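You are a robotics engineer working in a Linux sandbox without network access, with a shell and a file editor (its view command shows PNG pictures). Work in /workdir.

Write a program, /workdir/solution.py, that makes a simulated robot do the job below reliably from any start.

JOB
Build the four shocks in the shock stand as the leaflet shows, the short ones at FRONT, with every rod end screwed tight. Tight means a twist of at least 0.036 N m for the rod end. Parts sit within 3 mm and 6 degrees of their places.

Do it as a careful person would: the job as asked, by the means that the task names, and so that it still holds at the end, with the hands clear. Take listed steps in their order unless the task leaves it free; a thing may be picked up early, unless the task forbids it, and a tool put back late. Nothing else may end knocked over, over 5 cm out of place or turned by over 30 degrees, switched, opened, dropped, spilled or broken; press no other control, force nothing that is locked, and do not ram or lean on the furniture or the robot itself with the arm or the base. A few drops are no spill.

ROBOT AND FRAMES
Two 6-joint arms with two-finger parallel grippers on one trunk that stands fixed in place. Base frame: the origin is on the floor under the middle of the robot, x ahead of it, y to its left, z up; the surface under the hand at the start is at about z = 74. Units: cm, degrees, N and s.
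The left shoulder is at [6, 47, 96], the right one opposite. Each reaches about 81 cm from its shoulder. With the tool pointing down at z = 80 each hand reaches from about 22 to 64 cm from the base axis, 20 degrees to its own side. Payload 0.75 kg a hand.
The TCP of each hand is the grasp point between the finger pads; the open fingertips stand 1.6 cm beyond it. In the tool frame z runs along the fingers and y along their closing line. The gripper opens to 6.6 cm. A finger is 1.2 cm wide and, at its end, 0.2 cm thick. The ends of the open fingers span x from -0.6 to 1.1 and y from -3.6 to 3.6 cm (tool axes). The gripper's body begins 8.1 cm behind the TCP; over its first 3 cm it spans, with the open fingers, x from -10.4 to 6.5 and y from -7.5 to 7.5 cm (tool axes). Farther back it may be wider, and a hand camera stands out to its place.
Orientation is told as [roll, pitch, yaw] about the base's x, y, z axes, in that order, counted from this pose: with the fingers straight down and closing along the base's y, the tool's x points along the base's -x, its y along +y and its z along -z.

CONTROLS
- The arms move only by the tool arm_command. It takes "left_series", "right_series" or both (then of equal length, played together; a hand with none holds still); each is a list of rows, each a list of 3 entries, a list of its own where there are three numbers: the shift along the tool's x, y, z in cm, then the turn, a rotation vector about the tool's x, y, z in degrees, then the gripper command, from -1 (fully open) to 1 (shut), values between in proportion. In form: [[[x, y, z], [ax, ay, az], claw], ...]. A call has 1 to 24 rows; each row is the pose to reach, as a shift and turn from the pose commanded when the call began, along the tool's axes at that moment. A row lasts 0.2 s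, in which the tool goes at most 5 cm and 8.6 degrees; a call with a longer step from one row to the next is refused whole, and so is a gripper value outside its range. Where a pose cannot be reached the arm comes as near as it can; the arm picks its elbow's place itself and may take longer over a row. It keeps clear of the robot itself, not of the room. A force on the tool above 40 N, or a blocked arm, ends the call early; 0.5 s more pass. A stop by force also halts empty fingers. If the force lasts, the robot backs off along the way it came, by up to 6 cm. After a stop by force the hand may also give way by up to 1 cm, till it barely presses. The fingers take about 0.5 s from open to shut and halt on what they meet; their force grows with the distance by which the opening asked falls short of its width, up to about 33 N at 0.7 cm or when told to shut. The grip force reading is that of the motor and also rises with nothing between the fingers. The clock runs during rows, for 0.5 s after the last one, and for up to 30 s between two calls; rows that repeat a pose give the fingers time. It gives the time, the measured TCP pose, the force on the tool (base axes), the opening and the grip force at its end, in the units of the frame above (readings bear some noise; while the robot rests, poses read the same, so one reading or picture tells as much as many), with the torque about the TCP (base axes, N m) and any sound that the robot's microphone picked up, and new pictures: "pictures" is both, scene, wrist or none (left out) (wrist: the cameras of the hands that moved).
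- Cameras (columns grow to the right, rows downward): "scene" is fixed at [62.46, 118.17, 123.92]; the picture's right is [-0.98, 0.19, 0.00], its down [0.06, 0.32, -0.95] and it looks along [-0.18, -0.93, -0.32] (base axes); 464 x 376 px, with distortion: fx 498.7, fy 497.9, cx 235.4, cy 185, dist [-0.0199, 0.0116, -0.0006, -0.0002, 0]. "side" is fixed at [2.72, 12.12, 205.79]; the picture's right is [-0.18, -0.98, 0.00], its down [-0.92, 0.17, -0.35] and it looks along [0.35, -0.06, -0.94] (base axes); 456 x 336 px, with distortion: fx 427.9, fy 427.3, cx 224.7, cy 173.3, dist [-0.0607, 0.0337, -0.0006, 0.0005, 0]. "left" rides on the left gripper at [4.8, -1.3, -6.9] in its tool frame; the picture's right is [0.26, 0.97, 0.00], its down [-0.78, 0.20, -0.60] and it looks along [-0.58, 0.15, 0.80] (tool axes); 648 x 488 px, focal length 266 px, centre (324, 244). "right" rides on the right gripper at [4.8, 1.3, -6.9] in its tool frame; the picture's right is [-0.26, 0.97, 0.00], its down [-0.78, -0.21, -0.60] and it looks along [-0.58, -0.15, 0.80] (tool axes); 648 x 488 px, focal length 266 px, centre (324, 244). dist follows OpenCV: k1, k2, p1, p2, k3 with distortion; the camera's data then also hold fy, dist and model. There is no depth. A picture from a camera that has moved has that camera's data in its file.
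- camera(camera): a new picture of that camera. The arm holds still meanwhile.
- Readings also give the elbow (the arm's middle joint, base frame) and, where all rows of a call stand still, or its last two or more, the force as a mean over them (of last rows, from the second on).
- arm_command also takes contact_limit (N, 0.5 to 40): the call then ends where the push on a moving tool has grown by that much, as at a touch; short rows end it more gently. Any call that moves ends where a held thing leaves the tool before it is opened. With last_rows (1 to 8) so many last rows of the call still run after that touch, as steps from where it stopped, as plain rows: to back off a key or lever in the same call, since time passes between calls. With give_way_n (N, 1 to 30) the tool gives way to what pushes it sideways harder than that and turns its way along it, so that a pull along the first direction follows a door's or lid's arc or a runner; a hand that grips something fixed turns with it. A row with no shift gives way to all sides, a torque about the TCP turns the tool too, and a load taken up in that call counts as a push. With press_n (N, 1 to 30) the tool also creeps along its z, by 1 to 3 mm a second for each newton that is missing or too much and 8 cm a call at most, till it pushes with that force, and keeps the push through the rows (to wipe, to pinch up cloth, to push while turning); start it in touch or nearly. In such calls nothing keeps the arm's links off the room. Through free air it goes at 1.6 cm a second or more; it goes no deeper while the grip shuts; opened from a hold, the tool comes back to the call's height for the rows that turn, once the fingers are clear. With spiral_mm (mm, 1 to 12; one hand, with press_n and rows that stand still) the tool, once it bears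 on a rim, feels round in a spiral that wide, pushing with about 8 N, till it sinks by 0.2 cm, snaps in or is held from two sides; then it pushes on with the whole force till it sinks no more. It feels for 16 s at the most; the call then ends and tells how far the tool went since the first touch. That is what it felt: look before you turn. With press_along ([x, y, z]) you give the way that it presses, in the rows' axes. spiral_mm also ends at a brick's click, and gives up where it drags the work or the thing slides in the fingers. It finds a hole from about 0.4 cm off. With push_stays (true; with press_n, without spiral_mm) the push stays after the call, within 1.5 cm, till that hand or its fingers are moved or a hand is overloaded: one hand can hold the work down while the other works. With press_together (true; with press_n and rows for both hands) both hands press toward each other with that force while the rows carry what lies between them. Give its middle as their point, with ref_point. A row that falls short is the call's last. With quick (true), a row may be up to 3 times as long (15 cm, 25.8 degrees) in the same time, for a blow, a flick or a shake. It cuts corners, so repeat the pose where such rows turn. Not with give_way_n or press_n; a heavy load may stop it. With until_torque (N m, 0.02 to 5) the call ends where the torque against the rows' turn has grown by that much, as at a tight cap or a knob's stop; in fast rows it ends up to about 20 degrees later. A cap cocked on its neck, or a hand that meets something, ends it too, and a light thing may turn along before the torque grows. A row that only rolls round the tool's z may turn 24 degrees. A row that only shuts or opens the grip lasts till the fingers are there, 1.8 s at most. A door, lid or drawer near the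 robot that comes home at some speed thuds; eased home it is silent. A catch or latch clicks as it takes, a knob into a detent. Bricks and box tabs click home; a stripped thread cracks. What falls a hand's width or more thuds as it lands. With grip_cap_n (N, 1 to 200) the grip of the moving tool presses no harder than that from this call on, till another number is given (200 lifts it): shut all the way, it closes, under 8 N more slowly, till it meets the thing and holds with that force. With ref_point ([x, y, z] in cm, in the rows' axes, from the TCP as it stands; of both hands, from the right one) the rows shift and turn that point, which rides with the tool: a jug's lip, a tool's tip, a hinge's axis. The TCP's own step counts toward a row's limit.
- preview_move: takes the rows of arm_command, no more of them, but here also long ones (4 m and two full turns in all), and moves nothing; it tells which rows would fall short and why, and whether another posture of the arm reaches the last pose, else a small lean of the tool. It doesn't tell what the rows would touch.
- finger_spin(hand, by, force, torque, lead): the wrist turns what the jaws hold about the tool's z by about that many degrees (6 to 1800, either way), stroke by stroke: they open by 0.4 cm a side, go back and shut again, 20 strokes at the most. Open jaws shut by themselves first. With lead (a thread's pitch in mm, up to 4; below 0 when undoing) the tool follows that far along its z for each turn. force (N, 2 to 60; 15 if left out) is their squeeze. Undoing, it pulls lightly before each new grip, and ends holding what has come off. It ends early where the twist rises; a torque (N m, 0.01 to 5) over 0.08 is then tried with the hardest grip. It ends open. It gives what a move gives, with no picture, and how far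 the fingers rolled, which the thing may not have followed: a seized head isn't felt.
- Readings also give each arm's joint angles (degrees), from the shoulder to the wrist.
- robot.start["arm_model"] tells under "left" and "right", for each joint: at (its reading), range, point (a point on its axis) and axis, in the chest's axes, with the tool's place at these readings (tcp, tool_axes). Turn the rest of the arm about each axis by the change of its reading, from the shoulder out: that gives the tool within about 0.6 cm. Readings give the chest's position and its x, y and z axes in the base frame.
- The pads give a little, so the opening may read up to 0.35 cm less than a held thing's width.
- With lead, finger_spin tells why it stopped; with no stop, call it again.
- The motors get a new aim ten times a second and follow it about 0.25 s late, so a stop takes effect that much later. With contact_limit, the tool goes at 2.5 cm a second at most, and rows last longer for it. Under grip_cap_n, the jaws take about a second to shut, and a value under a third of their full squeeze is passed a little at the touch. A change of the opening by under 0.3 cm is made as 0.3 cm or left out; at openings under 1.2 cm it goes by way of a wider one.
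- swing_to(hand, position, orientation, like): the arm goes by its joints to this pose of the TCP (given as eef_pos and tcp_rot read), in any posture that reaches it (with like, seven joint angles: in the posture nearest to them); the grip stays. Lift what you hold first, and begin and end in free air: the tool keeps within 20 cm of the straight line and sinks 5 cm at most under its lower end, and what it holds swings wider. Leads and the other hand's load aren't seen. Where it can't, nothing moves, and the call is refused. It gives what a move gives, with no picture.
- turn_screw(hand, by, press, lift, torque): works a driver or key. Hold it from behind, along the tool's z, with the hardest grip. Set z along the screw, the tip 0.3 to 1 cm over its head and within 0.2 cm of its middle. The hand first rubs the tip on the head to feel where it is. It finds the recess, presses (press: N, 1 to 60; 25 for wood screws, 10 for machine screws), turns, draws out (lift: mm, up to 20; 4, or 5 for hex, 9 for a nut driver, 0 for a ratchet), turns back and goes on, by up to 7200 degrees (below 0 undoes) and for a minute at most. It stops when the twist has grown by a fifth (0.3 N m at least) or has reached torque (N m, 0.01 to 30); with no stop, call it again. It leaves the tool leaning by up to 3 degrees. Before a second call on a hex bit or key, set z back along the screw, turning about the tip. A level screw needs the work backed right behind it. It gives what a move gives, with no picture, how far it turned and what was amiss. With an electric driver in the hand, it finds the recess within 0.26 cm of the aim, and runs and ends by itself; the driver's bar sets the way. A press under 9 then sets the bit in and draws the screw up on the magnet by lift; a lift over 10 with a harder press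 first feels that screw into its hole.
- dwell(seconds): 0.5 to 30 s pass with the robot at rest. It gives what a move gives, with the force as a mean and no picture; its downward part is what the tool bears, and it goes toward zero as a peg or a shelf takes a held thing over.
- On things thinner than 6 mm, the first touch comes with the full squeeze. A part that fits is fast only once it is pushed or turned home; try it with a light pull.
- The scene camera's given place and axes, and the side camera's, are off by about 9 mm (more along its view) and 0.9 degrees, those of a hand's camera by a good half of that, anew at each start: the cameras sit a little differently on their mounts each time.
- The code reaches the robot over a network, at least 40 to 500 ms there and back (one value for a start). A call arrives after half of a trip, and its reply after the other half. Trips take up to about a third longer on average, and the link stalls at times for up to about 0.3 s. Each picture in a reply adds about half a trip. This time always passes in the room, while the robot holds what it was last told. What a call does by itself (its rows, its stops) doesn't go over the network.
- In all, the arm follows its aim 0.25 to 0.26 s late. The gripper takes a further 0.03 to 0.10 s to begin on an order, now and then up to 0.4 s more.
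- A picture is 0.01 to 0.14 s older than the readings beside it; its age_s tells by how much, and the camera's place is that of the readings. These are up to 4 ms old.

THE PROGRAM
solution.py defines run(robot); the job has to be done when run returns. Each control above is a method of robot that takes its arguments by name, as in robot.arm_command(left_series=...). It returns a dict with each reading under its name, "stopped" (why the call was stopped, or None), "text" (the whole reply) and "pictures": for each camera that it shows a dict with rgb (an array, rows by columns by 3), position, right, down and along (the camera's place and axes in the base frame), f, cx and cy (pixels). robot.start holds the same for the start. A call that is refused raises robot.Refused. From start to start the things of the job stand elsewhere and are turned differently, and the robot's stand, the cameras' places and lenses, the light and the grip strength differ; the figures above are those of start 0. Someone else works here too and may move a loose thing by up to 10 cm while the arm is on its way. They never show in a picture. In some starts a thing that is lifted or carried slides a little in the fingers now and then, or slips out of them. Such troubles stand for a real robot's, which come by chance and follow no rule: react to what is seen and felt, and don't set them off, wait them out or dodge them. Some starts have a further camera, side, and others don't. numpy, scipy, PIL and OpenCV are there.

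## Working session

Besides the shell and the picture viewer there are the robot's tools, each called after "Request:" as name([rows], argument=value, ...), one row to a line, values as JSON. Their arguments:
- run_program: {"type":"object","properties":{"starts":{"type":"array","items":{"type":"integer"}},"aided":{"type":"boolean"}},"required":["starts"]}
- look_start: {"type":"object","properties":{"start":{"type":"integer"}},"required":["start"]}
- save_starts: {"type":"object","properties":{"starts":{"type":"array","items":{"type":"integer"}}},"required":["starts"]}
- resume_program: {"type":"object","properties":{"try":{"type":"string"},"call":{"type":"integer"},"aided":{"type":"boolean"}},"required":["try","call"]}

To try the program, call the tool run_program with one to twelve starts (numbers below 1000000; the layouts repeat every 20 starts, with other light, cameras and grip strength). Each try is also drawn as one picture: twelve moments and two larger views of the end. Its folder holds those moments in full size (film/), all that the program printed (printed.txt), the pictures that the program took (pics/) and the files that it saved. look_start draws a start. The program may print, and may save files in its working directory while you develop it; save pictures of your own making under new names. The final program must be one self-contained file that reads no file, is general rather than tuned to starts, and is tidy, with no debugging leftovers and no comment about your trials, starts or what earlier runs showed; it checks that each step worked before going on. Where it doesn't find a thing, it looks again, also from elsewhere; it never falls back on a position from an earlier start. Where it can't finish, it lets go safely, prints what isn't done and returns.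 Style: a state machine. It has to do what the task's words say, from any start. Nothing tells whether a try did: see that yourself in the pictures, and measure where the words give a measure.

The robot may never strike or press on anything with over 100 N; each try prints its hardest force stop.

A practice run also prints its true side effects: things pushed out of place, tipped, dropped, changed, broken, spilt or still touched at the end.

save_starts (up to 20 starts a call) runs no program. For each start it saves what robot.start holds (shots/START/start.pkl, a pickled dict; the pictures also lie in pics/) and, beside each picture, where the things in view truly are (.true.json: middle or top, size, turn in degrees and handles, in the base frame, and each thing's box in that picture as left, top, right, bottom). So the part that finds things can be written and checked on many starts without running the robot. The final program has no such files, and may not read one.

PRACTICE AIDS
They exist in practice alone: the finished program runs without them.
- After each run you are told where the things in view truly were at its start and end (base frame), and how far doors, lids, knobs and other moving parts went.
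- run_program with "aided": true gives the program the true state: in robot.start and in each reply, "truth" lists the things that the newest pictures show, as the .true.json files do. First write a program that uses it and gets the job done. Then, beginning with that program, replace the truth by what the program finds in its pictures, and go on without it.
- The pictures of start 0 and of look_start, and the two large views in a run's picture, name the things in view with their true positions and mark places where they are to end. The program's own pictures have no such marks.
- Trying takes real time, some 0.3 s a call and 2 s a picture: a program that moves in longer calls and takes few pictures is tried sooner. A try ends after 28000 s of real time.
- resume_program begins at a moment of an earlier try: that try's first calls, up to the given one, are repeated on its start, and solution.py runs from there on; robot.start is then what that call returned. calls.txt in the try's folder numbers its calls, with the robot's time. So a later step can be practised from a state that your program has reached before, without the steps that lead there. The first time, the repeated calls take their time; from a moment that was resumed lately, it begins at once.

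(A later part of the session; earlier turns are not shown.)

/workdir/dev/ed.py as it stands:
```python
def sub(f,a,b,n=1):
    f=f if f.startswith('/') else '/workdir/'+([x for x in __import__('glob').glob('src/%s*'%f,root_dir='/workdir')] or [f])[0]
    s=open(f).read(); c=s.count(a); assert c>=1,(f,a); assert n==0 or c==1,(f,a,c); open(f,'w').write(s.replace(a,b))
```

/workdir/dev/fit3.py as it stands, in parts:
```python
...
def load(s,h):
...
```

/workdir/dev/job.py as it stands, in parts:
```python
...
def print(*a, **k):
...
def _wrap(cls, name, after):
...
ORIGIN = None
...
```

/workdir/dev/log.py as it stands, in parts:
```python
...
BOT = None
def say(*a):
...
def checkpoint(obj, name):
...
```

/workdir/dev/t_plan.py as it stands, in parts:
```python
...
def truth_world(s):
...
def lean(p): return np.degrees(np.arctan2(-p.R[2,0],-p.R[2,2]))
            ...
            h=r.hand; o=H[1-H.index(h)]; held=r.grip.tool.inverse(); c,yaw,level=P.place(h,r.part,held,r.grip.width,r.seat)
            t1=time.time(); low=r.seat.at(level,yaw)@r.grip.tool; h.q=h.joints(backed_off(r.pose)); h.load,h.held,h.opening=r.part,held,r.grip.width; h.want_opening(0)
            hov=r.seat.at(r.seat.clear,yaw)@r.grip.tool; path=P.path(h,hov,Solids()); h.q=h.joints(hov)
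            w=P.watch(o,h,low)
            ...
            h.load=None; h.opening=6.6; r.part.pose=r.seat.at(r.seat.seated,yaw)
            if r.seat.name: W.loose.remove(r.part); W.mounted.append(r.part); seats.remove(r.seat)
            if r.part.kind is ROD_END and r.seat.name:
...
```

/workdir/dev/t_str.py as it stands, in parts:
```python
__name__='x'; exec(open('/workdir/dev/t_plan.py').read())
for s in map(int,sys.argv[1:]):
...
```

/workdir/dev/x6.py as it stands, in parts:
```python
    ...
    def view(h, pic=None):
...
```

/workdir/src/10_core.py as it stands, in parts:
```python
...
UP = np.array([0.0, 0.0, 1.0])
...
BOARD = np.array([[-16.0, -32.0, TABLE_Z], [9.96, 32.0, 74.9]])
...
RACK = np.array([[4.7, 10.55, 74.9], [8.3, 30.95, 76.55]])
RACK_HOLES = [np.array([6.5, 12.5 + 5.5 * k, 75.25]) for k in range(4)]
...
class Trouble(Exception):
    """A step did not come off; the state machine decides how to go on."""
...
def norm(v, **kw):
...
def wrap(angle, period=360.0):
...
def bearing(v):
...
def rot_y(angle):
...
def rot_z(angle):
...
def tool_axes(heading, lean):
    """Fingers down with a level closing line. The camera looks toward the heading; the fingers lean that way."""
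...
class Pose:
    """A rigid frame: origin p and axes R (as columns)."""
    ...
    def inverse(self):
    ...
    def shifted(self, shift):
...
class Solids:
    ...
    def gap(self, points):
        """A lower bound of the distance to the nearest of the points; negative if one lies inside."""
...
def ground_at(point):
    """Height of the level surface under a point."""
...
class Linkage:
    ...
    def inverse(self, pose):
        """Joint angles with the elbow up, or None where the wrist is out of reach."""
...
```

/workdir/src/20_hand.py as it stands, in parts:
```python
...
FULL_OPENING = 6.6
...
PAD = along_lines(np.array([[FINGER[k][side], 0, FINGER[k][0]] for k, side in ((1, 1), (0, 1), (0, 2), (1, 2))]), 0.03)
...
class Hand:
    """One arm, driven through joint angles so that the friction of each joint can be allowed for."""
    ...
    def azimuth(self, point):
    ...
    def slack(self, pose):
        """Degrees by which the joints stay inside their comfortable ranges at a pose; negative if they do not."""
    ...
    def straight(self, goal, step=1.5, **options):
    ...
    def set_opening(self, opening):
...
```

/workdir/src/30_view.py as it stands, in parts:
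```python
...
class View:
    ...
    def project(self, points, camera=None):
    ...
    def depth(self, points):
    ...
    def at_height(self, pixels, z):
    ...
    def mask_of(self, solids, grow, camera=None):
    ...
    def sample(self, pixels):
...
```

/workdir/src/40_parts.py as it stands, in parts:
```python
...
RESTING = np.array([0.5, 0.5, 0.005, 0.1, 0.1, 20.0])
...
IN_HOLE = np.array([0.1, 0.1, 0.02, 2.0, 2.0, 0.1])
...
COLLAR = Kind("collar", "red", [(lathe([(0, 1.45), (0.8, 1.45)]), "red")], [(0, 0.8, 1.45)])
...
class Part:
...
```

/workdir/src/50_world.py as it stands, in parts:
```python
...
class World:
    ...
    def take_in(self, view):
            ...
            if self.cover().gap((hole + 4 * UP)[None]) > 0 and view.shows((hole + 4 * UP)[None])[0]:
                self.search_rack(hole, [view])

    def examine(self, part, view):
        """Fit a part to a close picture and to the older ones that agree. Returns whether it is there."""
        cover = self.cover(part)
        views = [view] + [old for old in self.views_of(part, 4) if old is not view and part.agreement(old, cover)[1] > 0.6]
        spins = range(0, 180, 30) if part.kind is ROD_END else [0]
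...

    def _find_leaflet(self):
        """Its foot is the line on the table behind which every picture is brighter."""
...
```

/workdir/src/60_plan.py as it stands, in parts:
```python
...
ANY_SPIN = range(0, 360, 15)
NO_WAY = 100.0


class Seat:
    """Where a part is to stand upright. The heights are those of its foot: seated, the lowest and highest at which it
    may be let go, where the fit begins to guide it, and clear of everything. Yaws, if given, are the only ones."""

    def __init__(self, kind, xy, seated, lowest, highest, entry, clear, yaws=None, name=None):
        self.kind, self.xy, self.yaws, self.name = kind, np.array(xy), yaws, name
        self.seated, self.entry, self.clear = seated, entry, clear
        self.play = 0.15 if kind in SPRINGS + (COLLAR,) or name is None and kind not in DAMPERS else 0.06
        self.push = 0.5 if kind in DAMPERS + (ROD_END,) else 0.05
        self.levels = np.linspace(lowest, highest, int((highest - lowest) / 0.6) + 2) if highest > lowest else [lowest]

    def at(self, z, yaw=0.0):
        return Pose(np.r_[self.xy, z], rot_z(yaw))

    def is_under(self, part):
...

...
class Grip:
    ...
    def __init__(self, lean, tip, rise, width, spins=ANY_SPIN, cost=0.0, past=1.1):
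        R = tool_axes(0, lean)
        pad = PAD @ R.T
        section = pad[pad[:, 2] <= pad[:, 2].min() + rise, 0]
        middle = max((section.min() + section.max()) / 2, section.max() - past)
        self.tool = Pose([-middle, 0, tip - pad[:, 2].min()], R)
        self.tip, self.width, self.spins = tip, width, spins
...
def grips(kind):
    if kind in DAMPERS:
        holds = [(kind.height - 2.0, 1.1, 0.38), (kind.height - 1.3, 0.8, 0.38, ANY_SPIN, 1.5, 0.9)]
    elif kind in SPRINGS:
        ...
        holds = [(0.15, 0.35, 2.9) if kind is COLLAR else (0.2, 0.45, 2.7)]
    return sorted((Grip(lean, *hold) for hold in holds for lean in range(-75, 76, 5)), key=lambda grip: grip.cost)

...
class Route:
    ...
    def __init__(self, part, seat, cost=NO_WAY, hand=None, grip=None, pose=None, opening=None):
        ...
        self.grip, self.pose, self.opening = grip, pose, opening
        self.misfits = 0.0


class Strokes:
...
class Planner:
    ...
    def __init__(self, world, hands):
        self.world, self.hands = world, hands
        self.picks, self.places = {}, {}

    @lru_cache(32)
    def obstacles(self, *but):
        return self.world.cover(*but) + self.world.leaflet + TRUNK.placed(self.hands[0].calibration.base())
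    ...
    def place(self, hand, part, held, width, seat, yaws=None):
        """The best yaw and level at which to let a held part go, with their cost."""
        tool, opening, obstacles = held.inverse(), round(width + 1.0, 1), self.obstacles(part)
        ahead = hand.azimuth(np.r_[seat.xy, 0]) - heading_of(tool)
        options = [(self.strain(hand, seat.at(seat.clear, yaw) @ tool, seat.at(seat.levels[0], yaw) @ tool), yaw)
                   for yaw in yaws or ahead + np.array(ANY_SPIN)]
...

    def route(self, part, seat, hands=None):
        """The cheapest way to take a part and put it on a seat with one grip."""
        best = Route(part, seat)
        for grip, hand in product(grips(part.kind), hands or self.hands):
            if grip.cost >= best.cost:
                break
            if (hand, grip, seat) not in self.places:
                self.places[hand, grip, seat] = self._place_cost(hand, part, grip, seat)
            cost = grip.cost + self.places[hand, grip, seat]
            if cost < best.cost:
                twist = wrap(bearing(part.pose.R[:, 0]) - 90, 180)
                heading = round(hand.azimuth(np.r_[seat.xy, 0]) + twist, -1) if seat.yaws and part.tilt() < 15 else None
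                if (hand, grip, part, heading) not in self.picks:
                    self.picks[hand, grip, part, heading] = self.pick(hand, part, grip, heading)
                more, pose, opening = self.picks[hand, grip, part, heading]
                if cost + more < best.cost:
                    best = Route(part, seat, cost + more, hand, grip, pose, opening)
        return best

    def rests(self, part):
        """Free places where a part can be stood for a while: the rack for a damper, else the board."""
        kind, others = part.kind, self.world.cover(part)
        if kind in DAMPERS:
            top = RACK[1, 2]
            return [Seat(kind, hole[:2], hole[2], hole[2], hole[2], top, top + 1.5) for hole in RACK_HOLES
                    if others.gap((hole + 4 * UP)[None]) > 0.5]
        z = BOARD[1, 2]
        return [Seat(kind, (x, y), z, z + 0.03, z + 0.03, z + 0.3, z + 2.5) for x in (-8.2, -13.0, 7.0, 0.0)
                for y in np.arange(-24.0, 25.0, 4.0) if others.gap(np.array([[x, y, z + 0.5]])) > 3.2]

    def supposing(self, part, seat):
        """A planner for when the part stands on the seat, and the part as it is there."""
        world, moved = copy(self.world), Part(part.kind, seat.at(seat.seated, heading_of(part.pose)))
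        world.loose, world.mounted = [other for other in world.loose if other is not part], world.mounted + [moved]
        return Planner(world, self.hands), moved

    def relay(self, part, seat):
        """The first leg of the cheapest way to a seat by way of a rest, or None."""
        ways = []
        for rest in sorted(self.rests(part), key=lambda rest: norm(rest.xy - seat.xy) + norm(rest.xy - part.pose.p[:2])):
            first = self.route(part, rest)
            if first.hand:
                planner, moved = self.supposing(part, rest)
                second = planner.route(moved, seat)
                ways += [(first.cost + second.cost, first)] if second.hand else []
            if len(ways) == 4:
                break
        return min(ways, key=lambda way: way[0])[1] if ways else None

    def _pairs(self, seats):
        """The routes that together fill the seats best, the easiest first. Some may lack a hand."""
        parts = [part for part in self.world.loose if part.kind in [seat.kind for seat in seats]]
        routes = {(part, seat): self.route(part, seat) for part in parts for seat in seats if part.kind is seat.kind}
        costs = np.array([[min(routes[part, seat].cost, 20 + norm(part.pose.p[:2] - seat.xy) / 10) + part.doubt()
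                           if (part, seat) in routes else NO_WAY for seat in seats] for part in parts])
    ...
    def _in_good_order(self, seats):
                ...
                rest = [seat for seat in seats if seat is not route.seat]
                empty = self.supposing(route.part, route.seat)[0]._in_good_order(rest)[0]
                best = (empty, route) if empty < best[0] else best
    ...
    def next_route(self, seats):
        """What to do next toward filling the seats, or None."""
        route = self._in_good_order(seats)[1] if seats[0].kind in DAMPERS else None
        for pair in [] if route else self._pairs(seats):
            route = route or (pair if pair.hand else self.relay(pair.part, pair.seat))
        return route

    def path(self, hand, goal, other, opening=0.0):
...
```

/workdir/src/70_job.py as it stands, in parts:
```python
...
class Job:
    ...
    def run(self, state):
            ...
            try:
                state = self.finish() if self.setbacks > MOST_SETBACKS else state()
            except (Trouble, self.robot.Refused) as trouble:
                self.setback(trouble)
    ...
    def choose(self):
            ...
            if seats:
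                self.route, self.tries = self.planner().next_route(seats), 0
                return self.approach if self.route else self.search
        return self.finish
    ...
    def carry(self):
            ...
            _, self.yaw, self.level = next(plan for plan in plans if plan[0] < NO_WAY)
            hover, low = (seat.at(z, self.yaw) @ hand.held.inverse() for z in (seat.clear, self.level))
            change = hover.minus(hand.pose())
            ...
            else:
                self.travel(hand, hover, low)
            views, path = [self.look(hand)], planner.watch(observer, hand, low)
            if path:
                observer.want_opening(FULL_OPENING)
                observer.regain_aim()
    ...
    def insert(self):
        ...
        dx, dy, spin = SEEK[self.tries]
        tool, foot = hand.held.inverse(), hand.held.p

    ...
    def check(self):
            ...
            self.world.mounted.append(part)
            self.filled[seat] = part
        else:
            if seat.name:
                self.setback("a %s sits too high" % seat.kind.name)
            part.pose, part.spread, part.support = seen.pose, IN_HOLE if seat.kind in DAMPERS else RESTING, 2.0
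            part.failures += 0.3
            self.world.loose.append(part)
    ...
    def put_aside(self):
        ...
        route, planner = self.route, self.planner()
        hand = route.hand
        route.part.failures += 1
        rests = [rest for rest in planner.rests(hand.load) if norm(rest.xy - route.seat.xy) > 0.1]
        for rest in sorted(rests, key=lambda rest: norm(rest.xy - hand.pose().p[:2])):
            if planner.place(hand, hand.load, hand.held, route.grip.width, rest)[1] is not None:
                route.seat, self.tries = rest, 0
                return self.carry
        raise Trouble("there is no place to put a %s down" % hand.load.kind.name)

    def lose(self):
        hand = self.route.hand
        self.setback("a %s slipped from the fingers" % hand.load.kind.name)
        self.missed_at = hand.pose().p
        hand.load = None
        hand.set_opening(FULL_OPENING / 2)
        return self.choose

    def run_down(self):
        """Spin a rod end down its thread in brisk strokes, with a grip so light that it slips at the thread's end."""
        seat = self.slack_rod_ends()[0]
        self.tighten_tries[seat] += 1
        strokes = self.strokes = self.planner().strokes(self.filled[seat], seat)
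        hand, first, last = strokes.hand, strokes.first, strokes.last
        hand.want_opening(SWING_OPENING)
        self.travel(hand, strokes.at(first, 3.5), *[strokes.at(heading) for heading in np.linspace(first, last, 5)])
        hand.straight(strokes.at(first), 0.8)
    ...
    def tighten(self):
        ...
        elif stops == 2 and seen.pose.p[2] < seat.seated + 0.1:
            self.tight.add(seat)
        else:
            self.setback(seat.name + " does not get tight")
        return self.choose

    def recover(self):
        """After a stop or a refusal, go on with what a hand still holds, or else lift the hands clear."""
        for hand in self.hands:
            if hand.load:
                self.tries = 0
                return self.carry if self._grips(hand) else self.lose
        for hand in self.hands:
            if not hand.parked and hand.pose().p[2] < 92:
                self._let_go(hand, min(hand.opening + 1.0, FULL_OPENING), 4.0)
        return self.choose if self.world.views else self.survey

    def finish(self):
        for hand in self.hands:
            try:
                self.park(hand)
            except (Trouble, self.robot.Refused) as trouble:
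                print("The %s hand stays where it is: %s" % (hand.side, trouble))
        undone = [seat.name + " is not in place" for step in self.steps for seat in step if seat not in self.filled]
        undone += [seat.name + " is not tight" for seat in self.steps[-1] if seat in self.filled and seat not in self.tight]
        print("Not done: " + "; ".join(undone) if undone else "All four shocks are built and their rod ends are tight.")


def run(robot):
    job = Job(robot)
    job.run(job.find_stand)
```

View /workdir/v/m.png

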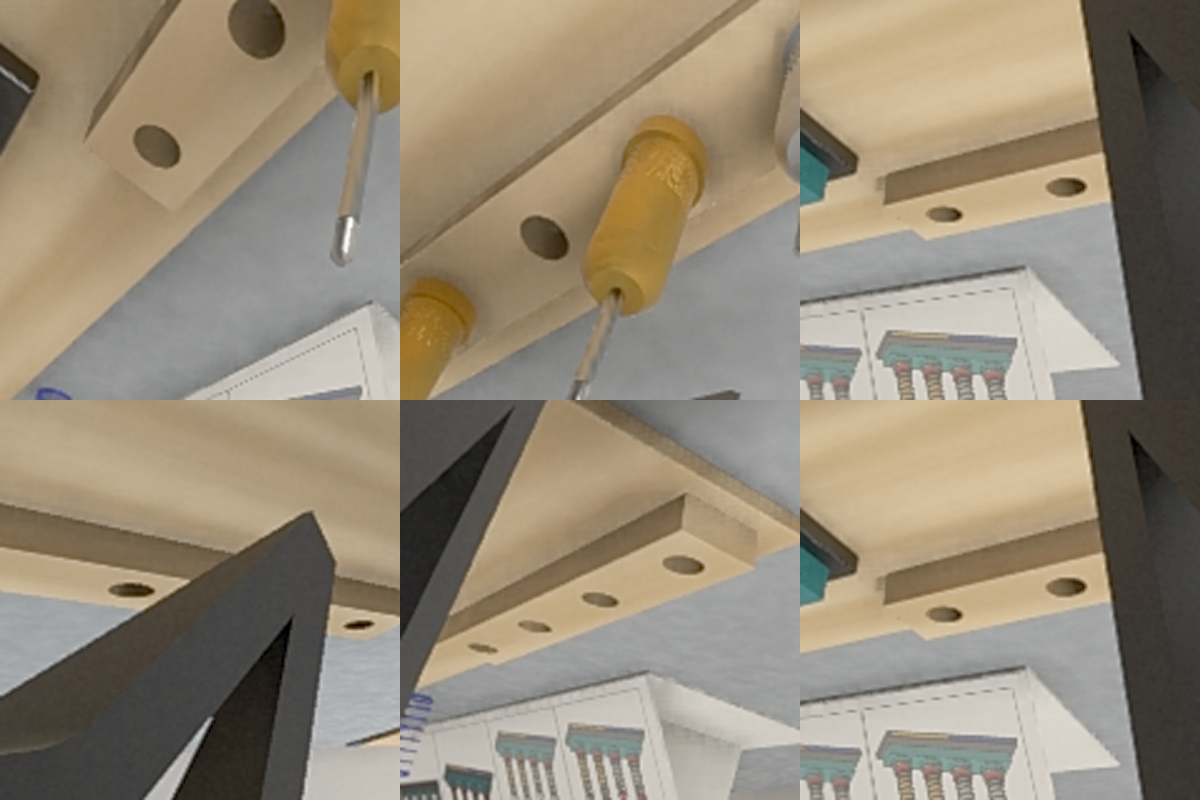

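```bash
cd /workdir && python3 - <<'E'
exec(open('dev/ed.py').read())
sub('60','''    """Where a part is to stand upright. The heights are those of its foot: seated, the lowest and highest at which it
    may be let go, where the fit begins to guide it, and clear of everything. Yaws, if given, are the only ones."""

    def __init__(self, kind, xy, seated, lowest, highest, entry, clear, yaws=None, name=None):
        self.kind, self.xy, self.yaws, self.name = kind, np.array(xy), yaws, name
''','''    """Where a part is to stand, or to lie. The heights are those of its foot: seated, the lowest and highest at which
    it may be let go, where the fit begins to guide it, and clear of everything. Yaws, if given, are the only ones."""

    def __init__(self, kind, xy, seated, lowest, highest, entry, clear, yaws=None, name=None, lying=False):
        self.kind, self.xy, self.yaws, self.name, self.lying = kind, np.array(xy), yaws, name, lying
        self.attitude = Pose([-kind.height / 2 * lying, 0, 0], rot_y(90 * lying))
''')
sub('60','''        self.play = 0.15 if kind in SPRINGS + (COLLAR,) or name is None and kind not in DAMPERS else 0.06
        self.push = 0.5 if kind in DAMPERS + (ROD_END,) else 0.05
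''','''        close_fit = not lying and (kind in DAMPERS or name is not None and kind in (CUP, ROD_END))
        self.play, self.push = 0.06 if close_fit else 0.15, 0.5 if close_fit and kind is not CUP else 0.05
''')
sub('60','''        return Pose(np.r_[self.xy, z], rot_z(yaw))
''','''        return Pose(np.r_[self.xy, z], rot_z(yaw)) @ self.attitude

    def tool(self, held):
        """The tool's pose in the frame of the part that it holds; a lying part has the fingers come from above."""
        return Pose(held.p, held.R @ rot_z(bearing(held.R[2]) * self.lying)).inverse()
''')
sub('60','''        tool, opening, obstacles = held.inverse(), round(width + 1.0, 1), self.obstacles(part)
        ahead = hand.azimuth(np.r_[seat.xy, 0]) - heading_of(tool)
''','''        tool, opening, obstacles = seat.tool(held), round(width + 1.0, 1), self.obstacles(part)
        ahead = hand.azimuth(np.r_[seat.xy, 0]) - heading_of(seat.attitude @ tool)
''')
sub('60','''            if (hand, grip, seat) not in self.places:
                self.places[hand, grip, seat] = self._place_cost(hand, part, grip, seat)
            cost = grip.cost + self.places[hand, grip, seat]
            if cost < best.cost:
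                twist = wrap(bearing(part.pose.R[:, 0]) - 90, 180)
                heading = round(hand.azimuth(np.r_[seat.xy, 0]) + twist, -1) if seat.yaws and part.tilt() < 15 else None
                if (hand, grip, part, heading) not in self.picks:
                    self.picks[hand, grip, part, heading] = self.pick(hand, part, grip, heading)
                more, pose, opening = self.picks[hand, grip, part, heading]
                if cost + more < best.cost:
                    best = Route(part, seat, cost + more, hand, grip, pose, opening)
        return best
''','''            twist = wrap(bearing(part.pose.R[:, 0]) - 90, 180)
            heading = round(hand.azimuth(np.r_[seat.xy, 0]) + twist, -1) if seat.yaws and part.tilt() < 15 else None
            cost, pose, opening = self.pick(hand, part, grip, heading)
            if grip.cost + cost < best.cost:
                cost += grip.cost + self._place_cost(hand, part, grip, seat)
                best = Route(part, seat, cost, hand, grip, pose, opening) if cost < best.cost else best
        return best
''')
sub('60','''        self.world, self.hands = world, hands
        self.picks, self.places = {}, {}
''','''        self.world, self.hands = world, hands
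        self.obstacles, self.pick = lru_cache(None)(self.obstacles), lru_cache(None)(self.pick)
''')
sub('60','''    @lru_cache(32)
    def obstacles''','''    def obstacles''')
sub('60','''    def route(self, part, seat, hands=None):''','''    def route(self, part, seat):''')
sub('60','''product(grips(part.kind), hands or self.hands)''','''product(grips(part.kind), self.hands)''')
s=open('src/60_plan.py').read()
a=s.index('    def rests(self, part):'); b=s.index('    def _pairs(self, seats):')
s=s[:a]+'''    def rests(self, part):
        """Free places where a part can be left for a while. On the board it rests as it did, standing or lying."""
        kind, others, top = part.kind, self.world.cover(part), RACK[1, 2]
        lying = part.tilt() > 60 and kind.height > 2 * kind.radius
        rests = [Seat(kind, hole[:2], hole[2], hole[2], hole[2], top, top + 1.5) for hole in RACK_HOLES
                 if kind in DAMPERS and others.gap((hole + 4 * UP)[None]) > 0.5]
        if lying or kind not in DAMPERS:
            z, free = BOARD[1, 2] + kind.radius * lying, 3.2 + kind.height / 3 * lying
            rests += [Seat(kind, (x, y), z, z + 0.05, z + 0.05, z + 0.3, z + 2.5, lying=lying)
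                      for x in (-8.2, -12.0, 7.0, 0.0) for y in np.arange(-28.0, 29.0, 4.0)
                      if others.gap(np.array([[x, y, BOARD[1, 2] + 0.5]])) > free and (x < 7 or not lying)]
        return rests

    def supposing(self, route):
        """A planner for when a route has been gone, and the part as it is then."""
        part, seat, world = route.part, route.seat, copy(self.world)
        yaw = self.place(route.hand, part, route.grip.tool.inverse(), route.grip.width, seat)[1]
        moved = Part(part.kind, seat.at(seat.seated, yaw or 0.0))
        world.loose, world.mounted = [other for other in world.loose if other is not part], world.mounted + [moved]
        return Planner(world, self.hands), moved

    def relay(self, part, seat):
        """The first leg of the cheapest way to a seat by way of a rest, or None."""
        ways = []
        for rest in sorted(self.rests(part), key=lambda rest: norm(rest.xy - seat.xy) + norm(rest.xy - part.pose.p[:2])):
            first = self.route(part, rest)
            if first.hand:
                planner, moved = self.supposing(first)
                second = planner.route(moved, seat)
                ways += [(first.cost + second.cost, first)] if second.hand else []
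            if len(ways) == 4:
                break
        return min(ways, key=lambda way: way[0])[1] if ways else None

'''+s[b:]
open('src/60_plan.py','w').write(s)
sub('60','self.supposing(route.part, route.seat)[0]','self.supposing(route)[0]')
sub('60','''(kind.height - 1.3, 0.8, 0.38, ANY_SPIN, 1.5, 0.9)]''','''(kind.height - 1.3, 0.8, 0.38, ANY_SPIN, 1.5, 0.9),
                 (kind.height - 2.4, 1.1, 0.38, ANY_SPIN, 2.5, 0.55)]''')
sub('70','''(seat.at(z, self.yaw) @ hand.held.inverse() for z''','''(seat.at(z, self.yaw) @ seat.tool(hand.held) for z''')
sub('70','''                self.travel(hand, hover, low)
            views''','''                self.travel(hand, hover, low)
            if seat.lying:
                return self.insert if self._grips(hand) else self.lose
            views''')
sub('70','tool, foot = hand.held.inverse(), hand.held.p','tool, foot = seat.tool(hand.held), hand.held.p')
sub('70','''            part.pose, part.spread, part.support = seen.pose, IN_HOLE if seat.kind in DAMPERS else RESTING, 2.0
''','''            part.pose, part.support = seen.pose, 2.0
            part.spread = IN_HOLE if seat.kind in DAMPERS and not seat.lying else RESTING
''')
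sub('dev/t_plan.py',"low=r.seat.at(level,yaw)@r.grip.tool","low=r.seat.at(level,yaw)@r.seat.tool(held)")
sub('dev/t_plan.py',"hov=r.seat.at(r.seat.clear,yaw)@r.grip.tool","hov=r.seat.at(r.seat.clear,yaw)@r.seat.tool(held)")
E
(python3 dev/t_plan.py 3 > /tmp/a.txt 2>&1 & python3 dev/t_plan.py 15 > /tmp/b.txt 2>&1; wait); cat /tmp/a.txt /tmp/b.txt | grep -E "layout|NO ROUTE|spring|damper|Error|line" | cut -c1-190
```

```text
layout 3 [ 45.  -16.8   0. ]
   right long damper  [ 6. 12.] ->  -7.2 cost 1.1 phi  25 pick(lean  25 hd  -13 op 2.0) place(hd    0 fall 0.0) rows 14 watch 19  4.8+0.1s
   left  short damper [ 6. 29.] ->   7.2 cost 2.0 phi  45 pick(lean  45 hd  -23 op 2.0) place(hd    0 fall 0.0) rows 26 watch 22  3.5+0.1s
   left  long damper  [ 6. 24.] ->  -2.4 cost 11.5 phi  60 pick(lean  60 hd  -34 op 2.0) place(hd    0 fall 0.0) rows 29 watch 19  1.4+0.2s
   right short damper [ 6. 18.] ->   2.4 cost 3.7 phi  25 pick(lean  25 hd   -2 op 2.0) place(hd  -15 fall 0.0) rows 22 watch 19  0.3+0.4s
   right short spring [ -2. -16.] ->   7.2 cost 0.5 phi  10 pick(lean  10 hd   -5 op 4.2) place(hd    0 fall 1.4) rows 18 watch 26  1.0+0.7s
   right long spring  [  4. -37.] ->  -7.2 cost 3.7 phi  50 pick(lean -40 hd  101 op 4.2) place(hd   30 fall 0.8) rows 33 watch 19  0.7+0.1s
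   right long spring  [ 15. -35.] ->  -2.4 cost 6.4 phi  50 pick(lean -40 hd  161 op 4.2) place(hd  -45 fall 0.8) rows 48 watch 31  0.5+1.3s
   NO ROUTE ['the short spring of shock 2'] [array([13.9 , -4.5 , 75.28])]
layout 15 [50.  -1.8  0. ]
   left  short damper [ 6. 18.] ->   7.2 cost 1.4 phi  20 pick(lean  20 hd    1 op 2.0) place(hd    0 fall 0.0) rows 15 watch 19  3.1+0.1s
   left  short damper [ 6. 29.] ->   2.4 cost 1.8 phi  30 pick(lean  30 hd  -24 op 2.0) place(hd    0 fall 0.0) rows 26 watch 19  1.8+0.1s
   left  long damper  [ 6. 24.] ->  -2.4 cost 2.3 phi  40 pick(lean  40 hd  -18 op 2.0) place(hd    0 fall 0.0) rows 25 watch 16  1.2+0.1s
   left  long damper  [ 6. 12.] ->  -7.2 cost 9.6 phi  45 pick(lean  45 hd  -24 op 2.0) place(hd   15 fall 0.0) rows 25 watch 16  0.4+0.1s
   right long spring  [ -4. -39.] ->  -7.2 cost 0.5 phi  15 pick(lean  15 hd    6 op 4.2) place(hd    0 fall 0.8) rows 22 watch 22  1.5+0.2s
   right long spring  [-13. -31.] ->  -2.4 cost 1.8 phi  25 pick(lean  25 hd   36 op 4.2) place(hd    0 fall 2.0) rows 26 watch 22  1.5+0.2s
   right short spring [ -2. -23.] ->   2.4 cost 3.4 phi  30 pick(lean  30 hd  -28 op 4.2) place(hd   15 fall 2.5) rows 25 watch 22  1.0+0.1s
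   right short spring [ 13. -10.] ->   7.2 cost 10.3 phi  65 pick(lean -25 hd  154 op 4.2) place(hd  -45 fall 1.9) rows 47 watch 22  0.3+0.3s
```

```bash
cd /workdir && cat > /tmp/x.py <<'E'
exec(open('/workdir/dev/t_plan.py').read().split("if __name__")[0])
W,H=truth_world(3); steps=leaflet_steps()
W.loose=[p for p in W.loose if p.kind not in DAMPERS+(COLLAR,)]
for st in steps[:2]:
    for s in st: W.mounted.append(Part(s.kind,s.at(s.seated)))
p=[p for p in W.loose if p.kind is SHORT_SPRING and p.tilt()>60][0]
P=Planner(W,H); print(p.pose.p,p.pose.R[:,2])
for g in grips(p.kind):
    for h in H:
        c,pose,op=P.pick(h,p,g)
        if pose: print(h.side,'phi %.0f tip %.1f cost %.1f'%(lean(g.tool),g.tip,c),pose.p,pose.R[:,2],op)
rs=P.rests(p); print(len(rs))
for r in rs[:30:3]:
    t0=time.time(); f=P.route(p,r); print(r.xy,f.cost,end=' ')
    if f.hand:
        Q,m=P.supposing(f); print(m.pose.p,m.pose.R[:,2],Q.route(m,steps[2][1]).cost,end='')
    print(' %.1fs'%(time.time()-t0))
E
python3 /tmp/x.py
```

```text
[10.9  -4.34 75.28] [ 1.   -0.05  0.  ]
9
[-8.2 16. ] 100.0  0.2s
[-8.2 28. ] 100.0  0.0s
[-12.  24.] 100.0  0.0s
```

```bash
cd /workdir && cat > /tmp/x.py <<'E'
exec(open('/workdir/dev/t_plan.py').read().split("if __name__")[0])
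W,H=truth_world(3); steps=leaflet_steps()
W.loose=[p for p in W.loose if p.kind not in DAMPERS+(COLLAR,)]
for st in steps[:2]:
    for s in st: W.mounted.append(Part(s.kind,s.at(s.seated)))
p=[p for p in W.loose if p.kind is SHORT_SPRING and p.tilt()>60][0]
P=Planner(W,H); h=H[1]; ob=P.obstacles(p)
print(h.linkage.limits)
for tip in (4.2,3.5,2.0):
  for phi in (55,60,65,70,75,85,-60,-70,-80):
    g=Grip(phi,tip,1.2,2.56)
    for fr in p.frames():
      for spin in (0,180):
        pose=Pose(fr.p,fr.R@rot_z(spin+bearing(fr.R[2])))@g.tool
        if pose.R[2,2]<-.4:
            r=P.room(h,pose,3.6,ob)
            if r>-0.3: print('tip',tip,'phi',phi,'x %.1f lean %.0f hd %.0f'%(pose.p[0],lean(pose),heading_of(pose)),'slack %.1f %.1f'%(h.slack(pose),h.slack(backed_off(pose))),'room %.2f back %.2f'%(r,P.room(h,backed_off(pose),3.6,ob)),'leaf %.1f parts %.1f'%(P.room(h,pose,3.6,W.leaflet,9),P.room(h,pose,3.6,W.cover(p),9)))
E
python3 /tmp/x.py
```

```text
[[-175.  175.]
 [-104.   70.]
 [   2.  178.]
 [-175.  175.]
 [-105.  126.]
 [-175.  175.]]
tip 2.0 phi 85 x 12.6 lean -5 hd -183 slack 9.1 8.8 room -0.17 back 2.16 leaf 2.4 parts 0.2
```

```bash
cd /workdir && sed -i 's/if r>-0.3: print(/if tip!=4.2 and phi in(60,70,75,-70): print("floor %.2f"%FLOOR.gap(pose.out_of(h.gripper.points(3.6))),/' /tmp/x.py && python3 /tmp/x.py | tail -n +7
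```

```text
floor 0.18 tip 3.5 phi 60 x 16.0 lean -30 hd -3 slack -90.0 -90.0 room -6.15 back -5.34 leaf -6.2 parts 9.2
floor 0.18 tip 3.5 phi 60 x 11.8 lean -30 hd -183 slack 15.5 21.3 room -1.44 back -1.09 leaf 3.7 parts -1.4
floor 0.18 tip 3.5 phi 70 x 15.8 lean -20 hd -3 slack -90.0 -90.0 room -7.39 back -4.38 leaf -7.4 parts 8.0
floor 0.18 tip 3.5 phi 70 x 12.0 lean -20 hd -183 slack 18.7 20.2 room -1.96 back 0.12 leaf 3.6 parts -2.0
floor 0.10 tip 3.5 phi 75 x 16.0 lean -15 hd -3 slack -90.0 -90.0 room -7.12 back -3.90 leaf -7.1 parts 7.6
floor 0.10 tip 3.5 phi 75 x 11.8 lean -15 hd -183 slack 16.8 17.5 room -1.62 back 0.92 leaf 3.8 parts -1.6
floor -1.84 tip 3.5 phi -70 x 15.2 lean 20 hd -183 slack -90.0 -90.0 room -4.84 back -3.07 leaf -4.8 parts 6.1
floor -1.84 tip 3.5 phi -70 x 12.6 lean 20 hd -3 slack 13.2 19.9 room -1.59 back 1.31 leaf 1.8 parts 1.0
floor 0.18 tip 2.0 phi 60 x 14.5 lean -30 hd -3 slack -90.0 -90.0 room -7.31 back -5.73 leaf -7.3 parts 8.1
floor 0.18 tip 2.0 phi 60 x 13.3 lean -30 hd -183 slack 16.8 22.3 room -1.44 back -1.14 leaf 2.3 parts -1.4
floor 0.18 tip 2.0 phi 70 x 14.3 lean -20 hd -3 slack -90.0 -90.0 room -6.30 back -4.36 leaf -6.3 parts 7.6
floor 0.18 tip 2.0 phi 70 x 13.5 lean -20 hd -183 slack 16.5 18.0 room -1.28 back -0.40 leaf 2.2 parts -1.3
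floor 0.10 tip 2.0 phi 75 x 14.5 lean -15 hd -3 slack -90.0 -90.0 room -5.77 back -3.40 leaf -5.8 parts 6.9
floor 0.10 tip 2.0 phi 75 x 13.3 lean -15 hd -183 slack 14.2 15.1 room -0.73 back 0.53 leaf 2.4 parts -0.7
floor -1.84 tip 2.0 phi -70 x 13.7 lean 20 hd -183 slack -90.0 -90.0 room -3.59 back -1.72 leaf -3.6 parts 4.9
floor -1.84 tip 2.0 phi -70 x 14.1 lean 20 hd -3 slack 11.0 17.6 room -1.59 back 2.48 leaf 0.5 parts 2.1
```

```bash
cd /workdir && python3 - <<'E'
exec(open('dev/ed.py').read())
sub('60','''        R = tool_axes(0, lean)
        pad = PAD @ R.T
        section = pad[pad[:, 2] <= pad[:, 2].min() + rise, 0]
        middle = max((section.min() + section.max()) / 2, section.max() - past)
''','''        R, way = tool_axes(0, lean), -1 if lean < 0 else 1
        pad = PAD[PAD[:, 2] > -1.0] @ R.T
        section = way * pad[pad[:, 2] <= pad[:, 2].min() + rise, 0]
        middle = way * max((section.min() + section.max()) / 2, section.max() - past)
''')
sub('60','for lean in range(-75, 76, 5))','for lean in range(-85, 86, 5))')
sub('60','''        """The first leg of the cheapest way to a seat by way of a rest, or None."""
        ways = []
''','''        """The first leg of the cheapest way to a seat by way of a rest, with the cost of the whole way."""
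        ways = [Route(part, seat)]
''')
sub('60','''                second = planner.route(moved, seat)
                ways += [(first.cost + second.cost, first)] if second.hand else []
            if len(ways) == 4:
                break
        return min(ways, key=lambda way: way[0])[1] if ways else None
''','''                first.cost += planner.route(moved, seat).cost + RELAY_COST
                ways += [first] * int(first.cost < NO_WAY)
            if len(ways) > 4:
                break
        return min(ways, key=lambda way: way.cost)
''')
sub('60','''        route = self._in_good_order(seats)[1] if seats[0].kind in DAMPERS else None
        for pair in [] if route else self._pairs(seats):
            route = route or (pair if pair.hand else self.relay(pair.part, pair.seat))
        return route
''','''        first = self._in_good_order(seats)[1] if seats[0].kind in DAMPERS else None
        for route in [first] if first else self._pairs(seats):
            if route.cost > 7.0 + 10 * route.part.failures:
                route = min(route, self.relay(route.part, route.seat), key=lambda way: way.cost)
            if route.hand:
                return route
        return None
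''')
sub('60','''NO_WAY = 100.0
''','''RELAY_COST, NO_WAY = 2.0, 100.0
''')
sub('60','route.cost > 7.0 + 10 * route.part.failures:','not route.hand or route.cost > 7.0 and not route.part.failures:')
sub('dev/t_plan.py',"            if r.seat.name: W.loose","            r.part.failures+=.3\n            if r.seat.name: W.loose")
E
(python3 dev/t_plan.py 3 4 > /tmp/a.txt 2>&1 & python3 dev/t_plan.py 15 19 > /tmp/b.txt 2>&1; wait); cat /tmp/a.txt /tmp/b.txt | grep -E "layout|NO ROUTE|spring|damper|Error|line" | cut -c1-190
```

```text
layout 3 [ 45.  -16.8   0. ]
   right long damper  [ 6. 12.] ->  -7.2 cost 1.1 phi  25 pick(lean  25 hd  -13 op 2.0) place(hd    0 fall 0.0) rows 14 watch 19  5.1+0.1s
   left  short damper [ 6. 29.] ->   7.2 cost 2.0 phi  45 pick(lean  45 hd  -23 op 2.0) place(hd    0 fall 0.0) rows 26 watch 22  3.6+0.1s
   left  long damper  [ 6. 24.] ->  12.5 RELAY cost 5.1 phi  40 pick(lean  40 hd   12 op 2.0) place(hd    0 fall 0.0) rows 24 watch 16  2.6+0.1s
   right short damper [ 6. 18.] ->   2.4 cost 2.5 phi  30 pick(lean  30 hd  -17 op 2.0) place(hd    0 fall 0.0) rows 22 watch 19  0.4+0.2s
   right long damper  [ 6. 12.] ->  -2.4 cost 1.9 phi  25 pick(lean  25 hd   32 op 2.0) place(hd    0 fall 0.0) rows 25 watch 22  0.1+0.1s
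   right short spring [ -2. -16.] ->   2.4 cost 0.8 phi  10 pick(lean  10 hd   -5 op 4.2) place(hd   15 fall 1.4) rows 16 watch 26  1.3+0.2s
   right long spring  [  4. -37.] ->  -2.4 cost 3.7 phi  50 pick(lean -40 hd  101 op 4.2) place(hd  -30 fall 0.8) rows 37 watch 22  1.0+0.2s
   right long spring  [ 15. -35.] ->  -7.2 cost 5.7 phi -50 pick(lean  40 hd  -19 op 4.2) place(hd  -74 fall 0.8) rows 28 watch 19  0.6+0.1s
   right short spring [14. -4.] ->   7.2 cost 6.8 phi -60 pick(lean  30 hd  -29 op 4.2) place(hd  104 fall 0.3) rows 38 watch 26  0.3+0.2s
layout 4 [45.  -6.8  0. ]
   left  short damper [ 6. 18.] ->   7.2 cost 1.8 phi  20 pick(lean  20 hd  -22 op 2.0) place(hd    0 fall 0.0) rows 16 watch 19  3.5+0.1s
   left  short damper [ 6. 29.] ->   2.4 cost 1.8 phi  30 pick(lean  30 hd  -16 op 2.0) place(hd    0 fall 0.0) rows 22 watch 19  2.2+0.1s
   left  long damper  [ 6. 12.] ->  -2.4 cost 1.9 phi  45 pick(lean  45 hd  -18 op 2.0) place(hd    0 fall 0.0) rows 22 watch 16  1.3+0.1s
   left  long damper  [ 6. 24.] ->  12.5 RELAY cost 8.3 phi  20 pick(lean  20 hd    4 op 2.0) place(hd    0 fall 0.0) rows 7 watch 22  2.6+0.1s
   right long damper  [ 6. 12.] ->  -7.2 cost 5.9 phi  35 pick(lean  35 hd   11 op 2.0) place(hd  -15 fall 0.0) rows 26 watch 26  0.5+0.2s
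   right long spring  [  7. -32.] ->  -7.2 cost 0.3 phi  10 pick(lean  10 hd    5 op 4.2) place(hd   -0 fall 0.8) rows 20 watch 26  0.7+0.1s
   right long spring  [ -5. -37.] ->  -2.4 cost 0.5 phi  10 pick(lean  10 hd   -5 op 4.2) place(hd   15 fall 0.3) rows 23 watch 22  0.7+0.1s
   right short spring [-16. -15.] ->   2.4 cost 1.2 phi  10 pick(lean  10 hd   -2 op 4.2) place(hd   15 fall 1.4) rows 24 watch 26  0.6+0.1s
   right short spring [13. -6.] ->   7.2 cost 7.0 phi -60 pick(lean  30 hd   11 op 4.2) place(hd  119 fall 0.3) rows 35 watch 26  1.4+0.3s
layout 15 [50.  -1.8  0. ]
   left  short damper [ 6. 18.] ->   7.2 cost 1.4 phi  20 pick(lean  20 hd    1 op 2.0) place(hd    0 fall 0.0) rows 15 watch 19  3.3+0.1s
   left  short damper [ 6. 29.] ->   2.4 cost 1.8 phi  30 pick(lean  30 hd  -24 op 2.0) place(hd    0 fall 0.0) rows 26 watch 19  1.9+0.1s
   left  long damper  [ 6. 24.] ->  -2.4 cost 2.3 phi  40 pick(lean  40 hd  -18 op 2.0) place(hd    0 fall 0.0) rows 25 watch 16  1.2+0.1s
   left  long damper  [ 6. 12.] ->  -7.2 cost 9.6 phi  45 pick(lean  45 hd  -24 op 2.0) place(hd   15 fall 0.0) rows 25 watch 16  2.5+0.1s
   right long spring  [ -4. -39.] ->  -7.2 cost 0.5 phi  15 pick(lean  15 hd    6 op 4.2) place(hd    0 fall 0.8) rows 22 watch 22  1.5+0.2s
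   right long spring  [-13. -31.] ->  -2.4 cost 1.8 phi  25 pick(lean  25 hd   36 op 4.2) place(hd    0 fall 2.0) rows 26 watch 22  1.3+0.1s
   right short spring [ -2. -23.] ->   2.4 cost 3.4 phi  30 pick(lean  30 hd  -28 op 4.2) place(hd   15 fall 2.5) rows 25 watch 22  1.2+0.1s
   right short spring [ 13. -10.] ->   7.2 cost 10.3 phi  65 pick(lean -25 hd  154 op 4.2) place(hd  -45 fall 1.9) rows 47 watch 22  1.9+0.2s
layout 19 [ 50.  -11.8   0. ]
   left  short damper [ 6. 18.] ->   7.2 cost 3.2 phi  40 pick(lean  40 hd    9 op 2.0) place(hd    0 fall 0.0) rows 13 watch 19  5.5+0.1s
   right long damper  [ 6. 12.] ->  -7.2 cost 3.6 phi  35 pick(lean  35 hd  -13 op 2.0) place(hd  -15 fall 0.0) rows 15 watch 19  3.1+0.1s
   left  short damper [ 6. 29.] ->   2.4 cost 6.6 phi  50 pick(lean  50 hd  -30 op 2.0) place(hd   15 fall 0.0) rows 30 watch 22  1.3+0.5s
   left  long damper  [ 6. 24.] ->  12.5 RELAY cost 8.5 phi  40 pick(lean  40 hd  -10 op 2.0) place(hd    0 fall 0.0) rows 8 watch 26  2.1+0.1s
   right long damper  [ 6. 12.] ->  -2.4 cost 5.3 phi  35 pick(lean  35 hd   17 op 2.0) place(hd    0 fall 0.0) rows 23 watch 22  0.4+0.2s
   right long spring  [-12. -37.] ->  -2.4 cost 0.5 phi  10 pick(lean  10 hd    3 op 4.2) place(hd    0 fall 1.4) rows 24 watch 26  1.0+0.1s
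   right short spring [ -6. -14.] ->   2.4 cost 1.1 phi  15 pick(lean  15 hd    0 op 4.2) place(hd   30 fall 1.4) rows 20 watch 26  1.0+0.2s
   right short spring [10.  6.] ->   7.2 cost 4.2 phi  30 pick(lean  30 hd   22 op 4.2) place(hd   15 fall 1.9) rows 15 watch 22  0.7+0.1s
   right long spring  [ 14. -28.] ->  -7.2 cost 5.7 phi -60 pick(lean  30 hd  -10 op 4.2) place(hd  -89 fall 0.8) rows 30 watch 22  0.3+0.1s
```

```bash
cd /workdir && python3 - <<'E'
exec(open('dev/ed.py').read())
sub('70','''                state = self.finish() if self.setbacks > MOST_SETBACKS else state()
''','''                patience = MOST_SETBACKS + 8 * any(hand.load for hand in self.hands)
                state = self.finish() if self.setbacks > patience else state()
''')
sub('70','''        hand = route.hand
        route.part.failures += 1
        rests''','''        hand = route.hand
        route.part.failures += 1
        self.setbacks += 0.5
        rests''')
sub('70','''                route.seat, self.tries = rest, 0
''','''                route.seat, route.stops, self.tries = rest, 0, 0
''')
s=open('src/70_job.py').read()
a=s.index('    def lose(self):'); b=s.index('    def run_down(self):')
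s=s[:a]+'''    def lose(self):
        """A part has slipped out. Over its seat it may have dropped into place; elsewhere it has to be found again."""
        hand, part = self.route.hand, self._load_as_held()
        self.setback("a %s slipped from the fingers" % part.kind.name)
        self.missed_at = part.middle()
        if self.yaw is not None and self.route.seat.is_under(part):
            return self.release
        hand.load = None
        hand.set_opening(FULL_OPENING / 2)
        return self.search

    def _load_as_held(self):
        hand = self.route.hand
        return Part(hand.load.kind, hand.pose() @ hand.held)

'''+s[b:]
a=s.index('    def recover(self):'); b=s.index('        undone = [seat.name')
s=s[:a]+'''    def recover(self):
        """After a stop or a refusal, go on with what a hand still holds, or else lift the hands clear."""
        route = self.route
        if route and route.hand.load:
            part, self.tries = self._load_as_held(), 0
            route.stops += 1
            if not self._grips(route.hand):
                return self.lose
            if route.seat in self.turns and route.seat.is_under(part) and part.pose.p[2] < route.seat.entry + 0.1:
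                # A rod end that may have caught its rod must not be pulled away.
                return self.release
            return self.carry if route.stops % 3 else self.put_aside
        for hand in self.hands:
            if not hand.parked and hand.pose().p[2] < 92:
                self._let_go(hand, min(hand.opening + 1.0, FULL_OPENING), 4.0)
        return self.choose if self.world.views else self.survey

    def _set_down(self, hand):
        """Lower a load until it is about to touch something, and let it go."""
        planner, pose = self.planner(), hand.pose()
        while planner.room(hand, pose.shifted(-0.3 * UP), hand.opening, planner.obstacles(hand.load), 0.0, True) > 0:
            pose = pose.shifted(-0.3 * UP)
        hand.straight(pose, 0.8)
        self._let_go(hand, hand.opening + 1.0, 4.0)

    def finish(self):
        for hand in sorted(self.hands, key=lambda hand: not hand.load):
            try:
                if hand.load:
                    self._set_down(hand)
                self.park(hand)
            except (Trouble, self.robot.Refused) as trouble:
                print("The %s hand stays where it is: %s" % (hand.side, trouble))
'''+s[b:]
open('src/70_job.py','w').write(s)
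sub('70','''                self.route, self.tries = self.planner().next_route(seats), 0
''','''                self.route, self.yaw, self.tries = self.planner().next_route(seats), None, 0
''')
sub('60','''        self.misfits = 0.0
''','''        self.misfits, self.stops = 0.0, 0
''')
sub('70','''            self.filled[seat] = part
''','''            self.filled[seat] = part
            print("In place:", seat.name)
''')
sub('70','''            self.tight.add(seat)
''','''            self.tight.add(seat)
            print("Tight:", seat.name)
''')
sub('50','''                self.search_rack(hole, [view])

''','''                self.search_rack(hole, [view])
        for kind in DAMPERS:
            if sum(part.kind is kind for part in self.loose + self.mounted) < 2:
                self.search_fallen(kind, view)

''')
sub('50','''    def _find_leaflet(self):''','''    def search_fallen(self, kind, view):
        """A damper that has fallen over lies with its black eye at one end."""
        cover, found = self.cover(), []
        for hull in blobs(view, "black", view.fingers | view.mask_of(cover, 0.15)):
            found += [part for part in lying_from_eye(kind, view, hull) if self._bears_out(part, view, cover)]
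        self.loose += sorted(found, key=lambda part: part.support)[-1:]

    def _find_leaflet(self):''')
open('src/40_parts.py','a').write('''

def lying_from_eye(kind, view, hull):
    """The few poses of a lying damper that has its eye on a patch and its body where the picture stands out most."""
    pixel = hull[:, 0].mean(0)
    spot = view.at_height(pixel, BOARD[1, 2] + kind.radius)
    spot = view.at_height(pixel, min(ground_at(spot), BOARD[1, 2]) + kind.radius + 0.05)
    if view.depth(spot) > 40 or cv2.contourArea(hull) * (view.depth(spot) / view.f) ** 2 > 3.0:
        return []
    strips = np.array([[[x, y, 0] for x in np.arange(2.0, 5.6, 0.5)] for y in (-1.8, -0.5, 0.5, 1.8)])
    ranked = []
    for yaw in range(0, 360, 6):
        colours = view.sample(view.project(spot + strips @ rot_z(-yaw)))
        ranked.append((np.median(np.minimum(*norm(colours[::3] - colours[1:3], axis=2))), yaw))
    attitudes = [rot_z(yaw) @ rot_y(93) for _, yaw in sorted(ranked)[-3:]]
    return [Part(kind, Pose(spot - 0.7 * R[:, 2], R)) for R in attitudes]
''')
open('dev/drop.py','w').write('''
# injected drops: DROPS = list of (kind name part, fraction of the way), used one after the other
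DROPS = list(globals().get('DROPS', []))
_fj0 = Hand.follow_joints
def _fjd(h, path, **k):
    if h.load and DROPS and DROPS[0][0] in h.load.kind.name and len(path) > 10 and not getattr(h.load, 'tested', 0):
        f = DROPS.pop(0)[1]
        _fj0(h, path[:max(1, int(f * len(path)))], **k)
        say('DROP', h.load.kind.name, 'at', (h.pose() @ h.held).p)
        h.set_opening(h.opening + 1.5); h.set_opening(0.0); raise Trouble('injected drop')
    return _fj0(h, path, **k)
Hand.follow_joints = _fjd
def _after_search(job, r):
    say('   loose', ['%s %s t%.0f y%.0f s%.1f' % (p.kind.name, p.middle(), p.tilt(), bearing(p.pose.R[:, 2]), p.support) for p in job.world.loose if p.tilt() > 5], 'TRUE', ['%s %s y%s t%s' % (t['name'], np.array(t['centre']) - ORIGIN, t['yaw'], t['tilt']) for t in BOT.truth or [] if t.get('tilt', 0) > 5])
    checkpoint((job, ORIGIN), 'searched')
_wrap(Job, 'search', _after_search)
''')
E
grep -n "ground_at" src/*; python3 build.py dev/job.py dev/drop.py STOP_AFTER=4 SETBACKS=14 "DROPS=[('damper',0.3),('damper',0.55),('damper',0.7)]"
```

```text
src/10_core.py:195:def ground_at(point):
src/40_parts.py:278:    spot = view.at_height(pixel, min(ground_at(spot), BOARD[1, 2]) + kind.radius + 0.05)
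2222 lines
```

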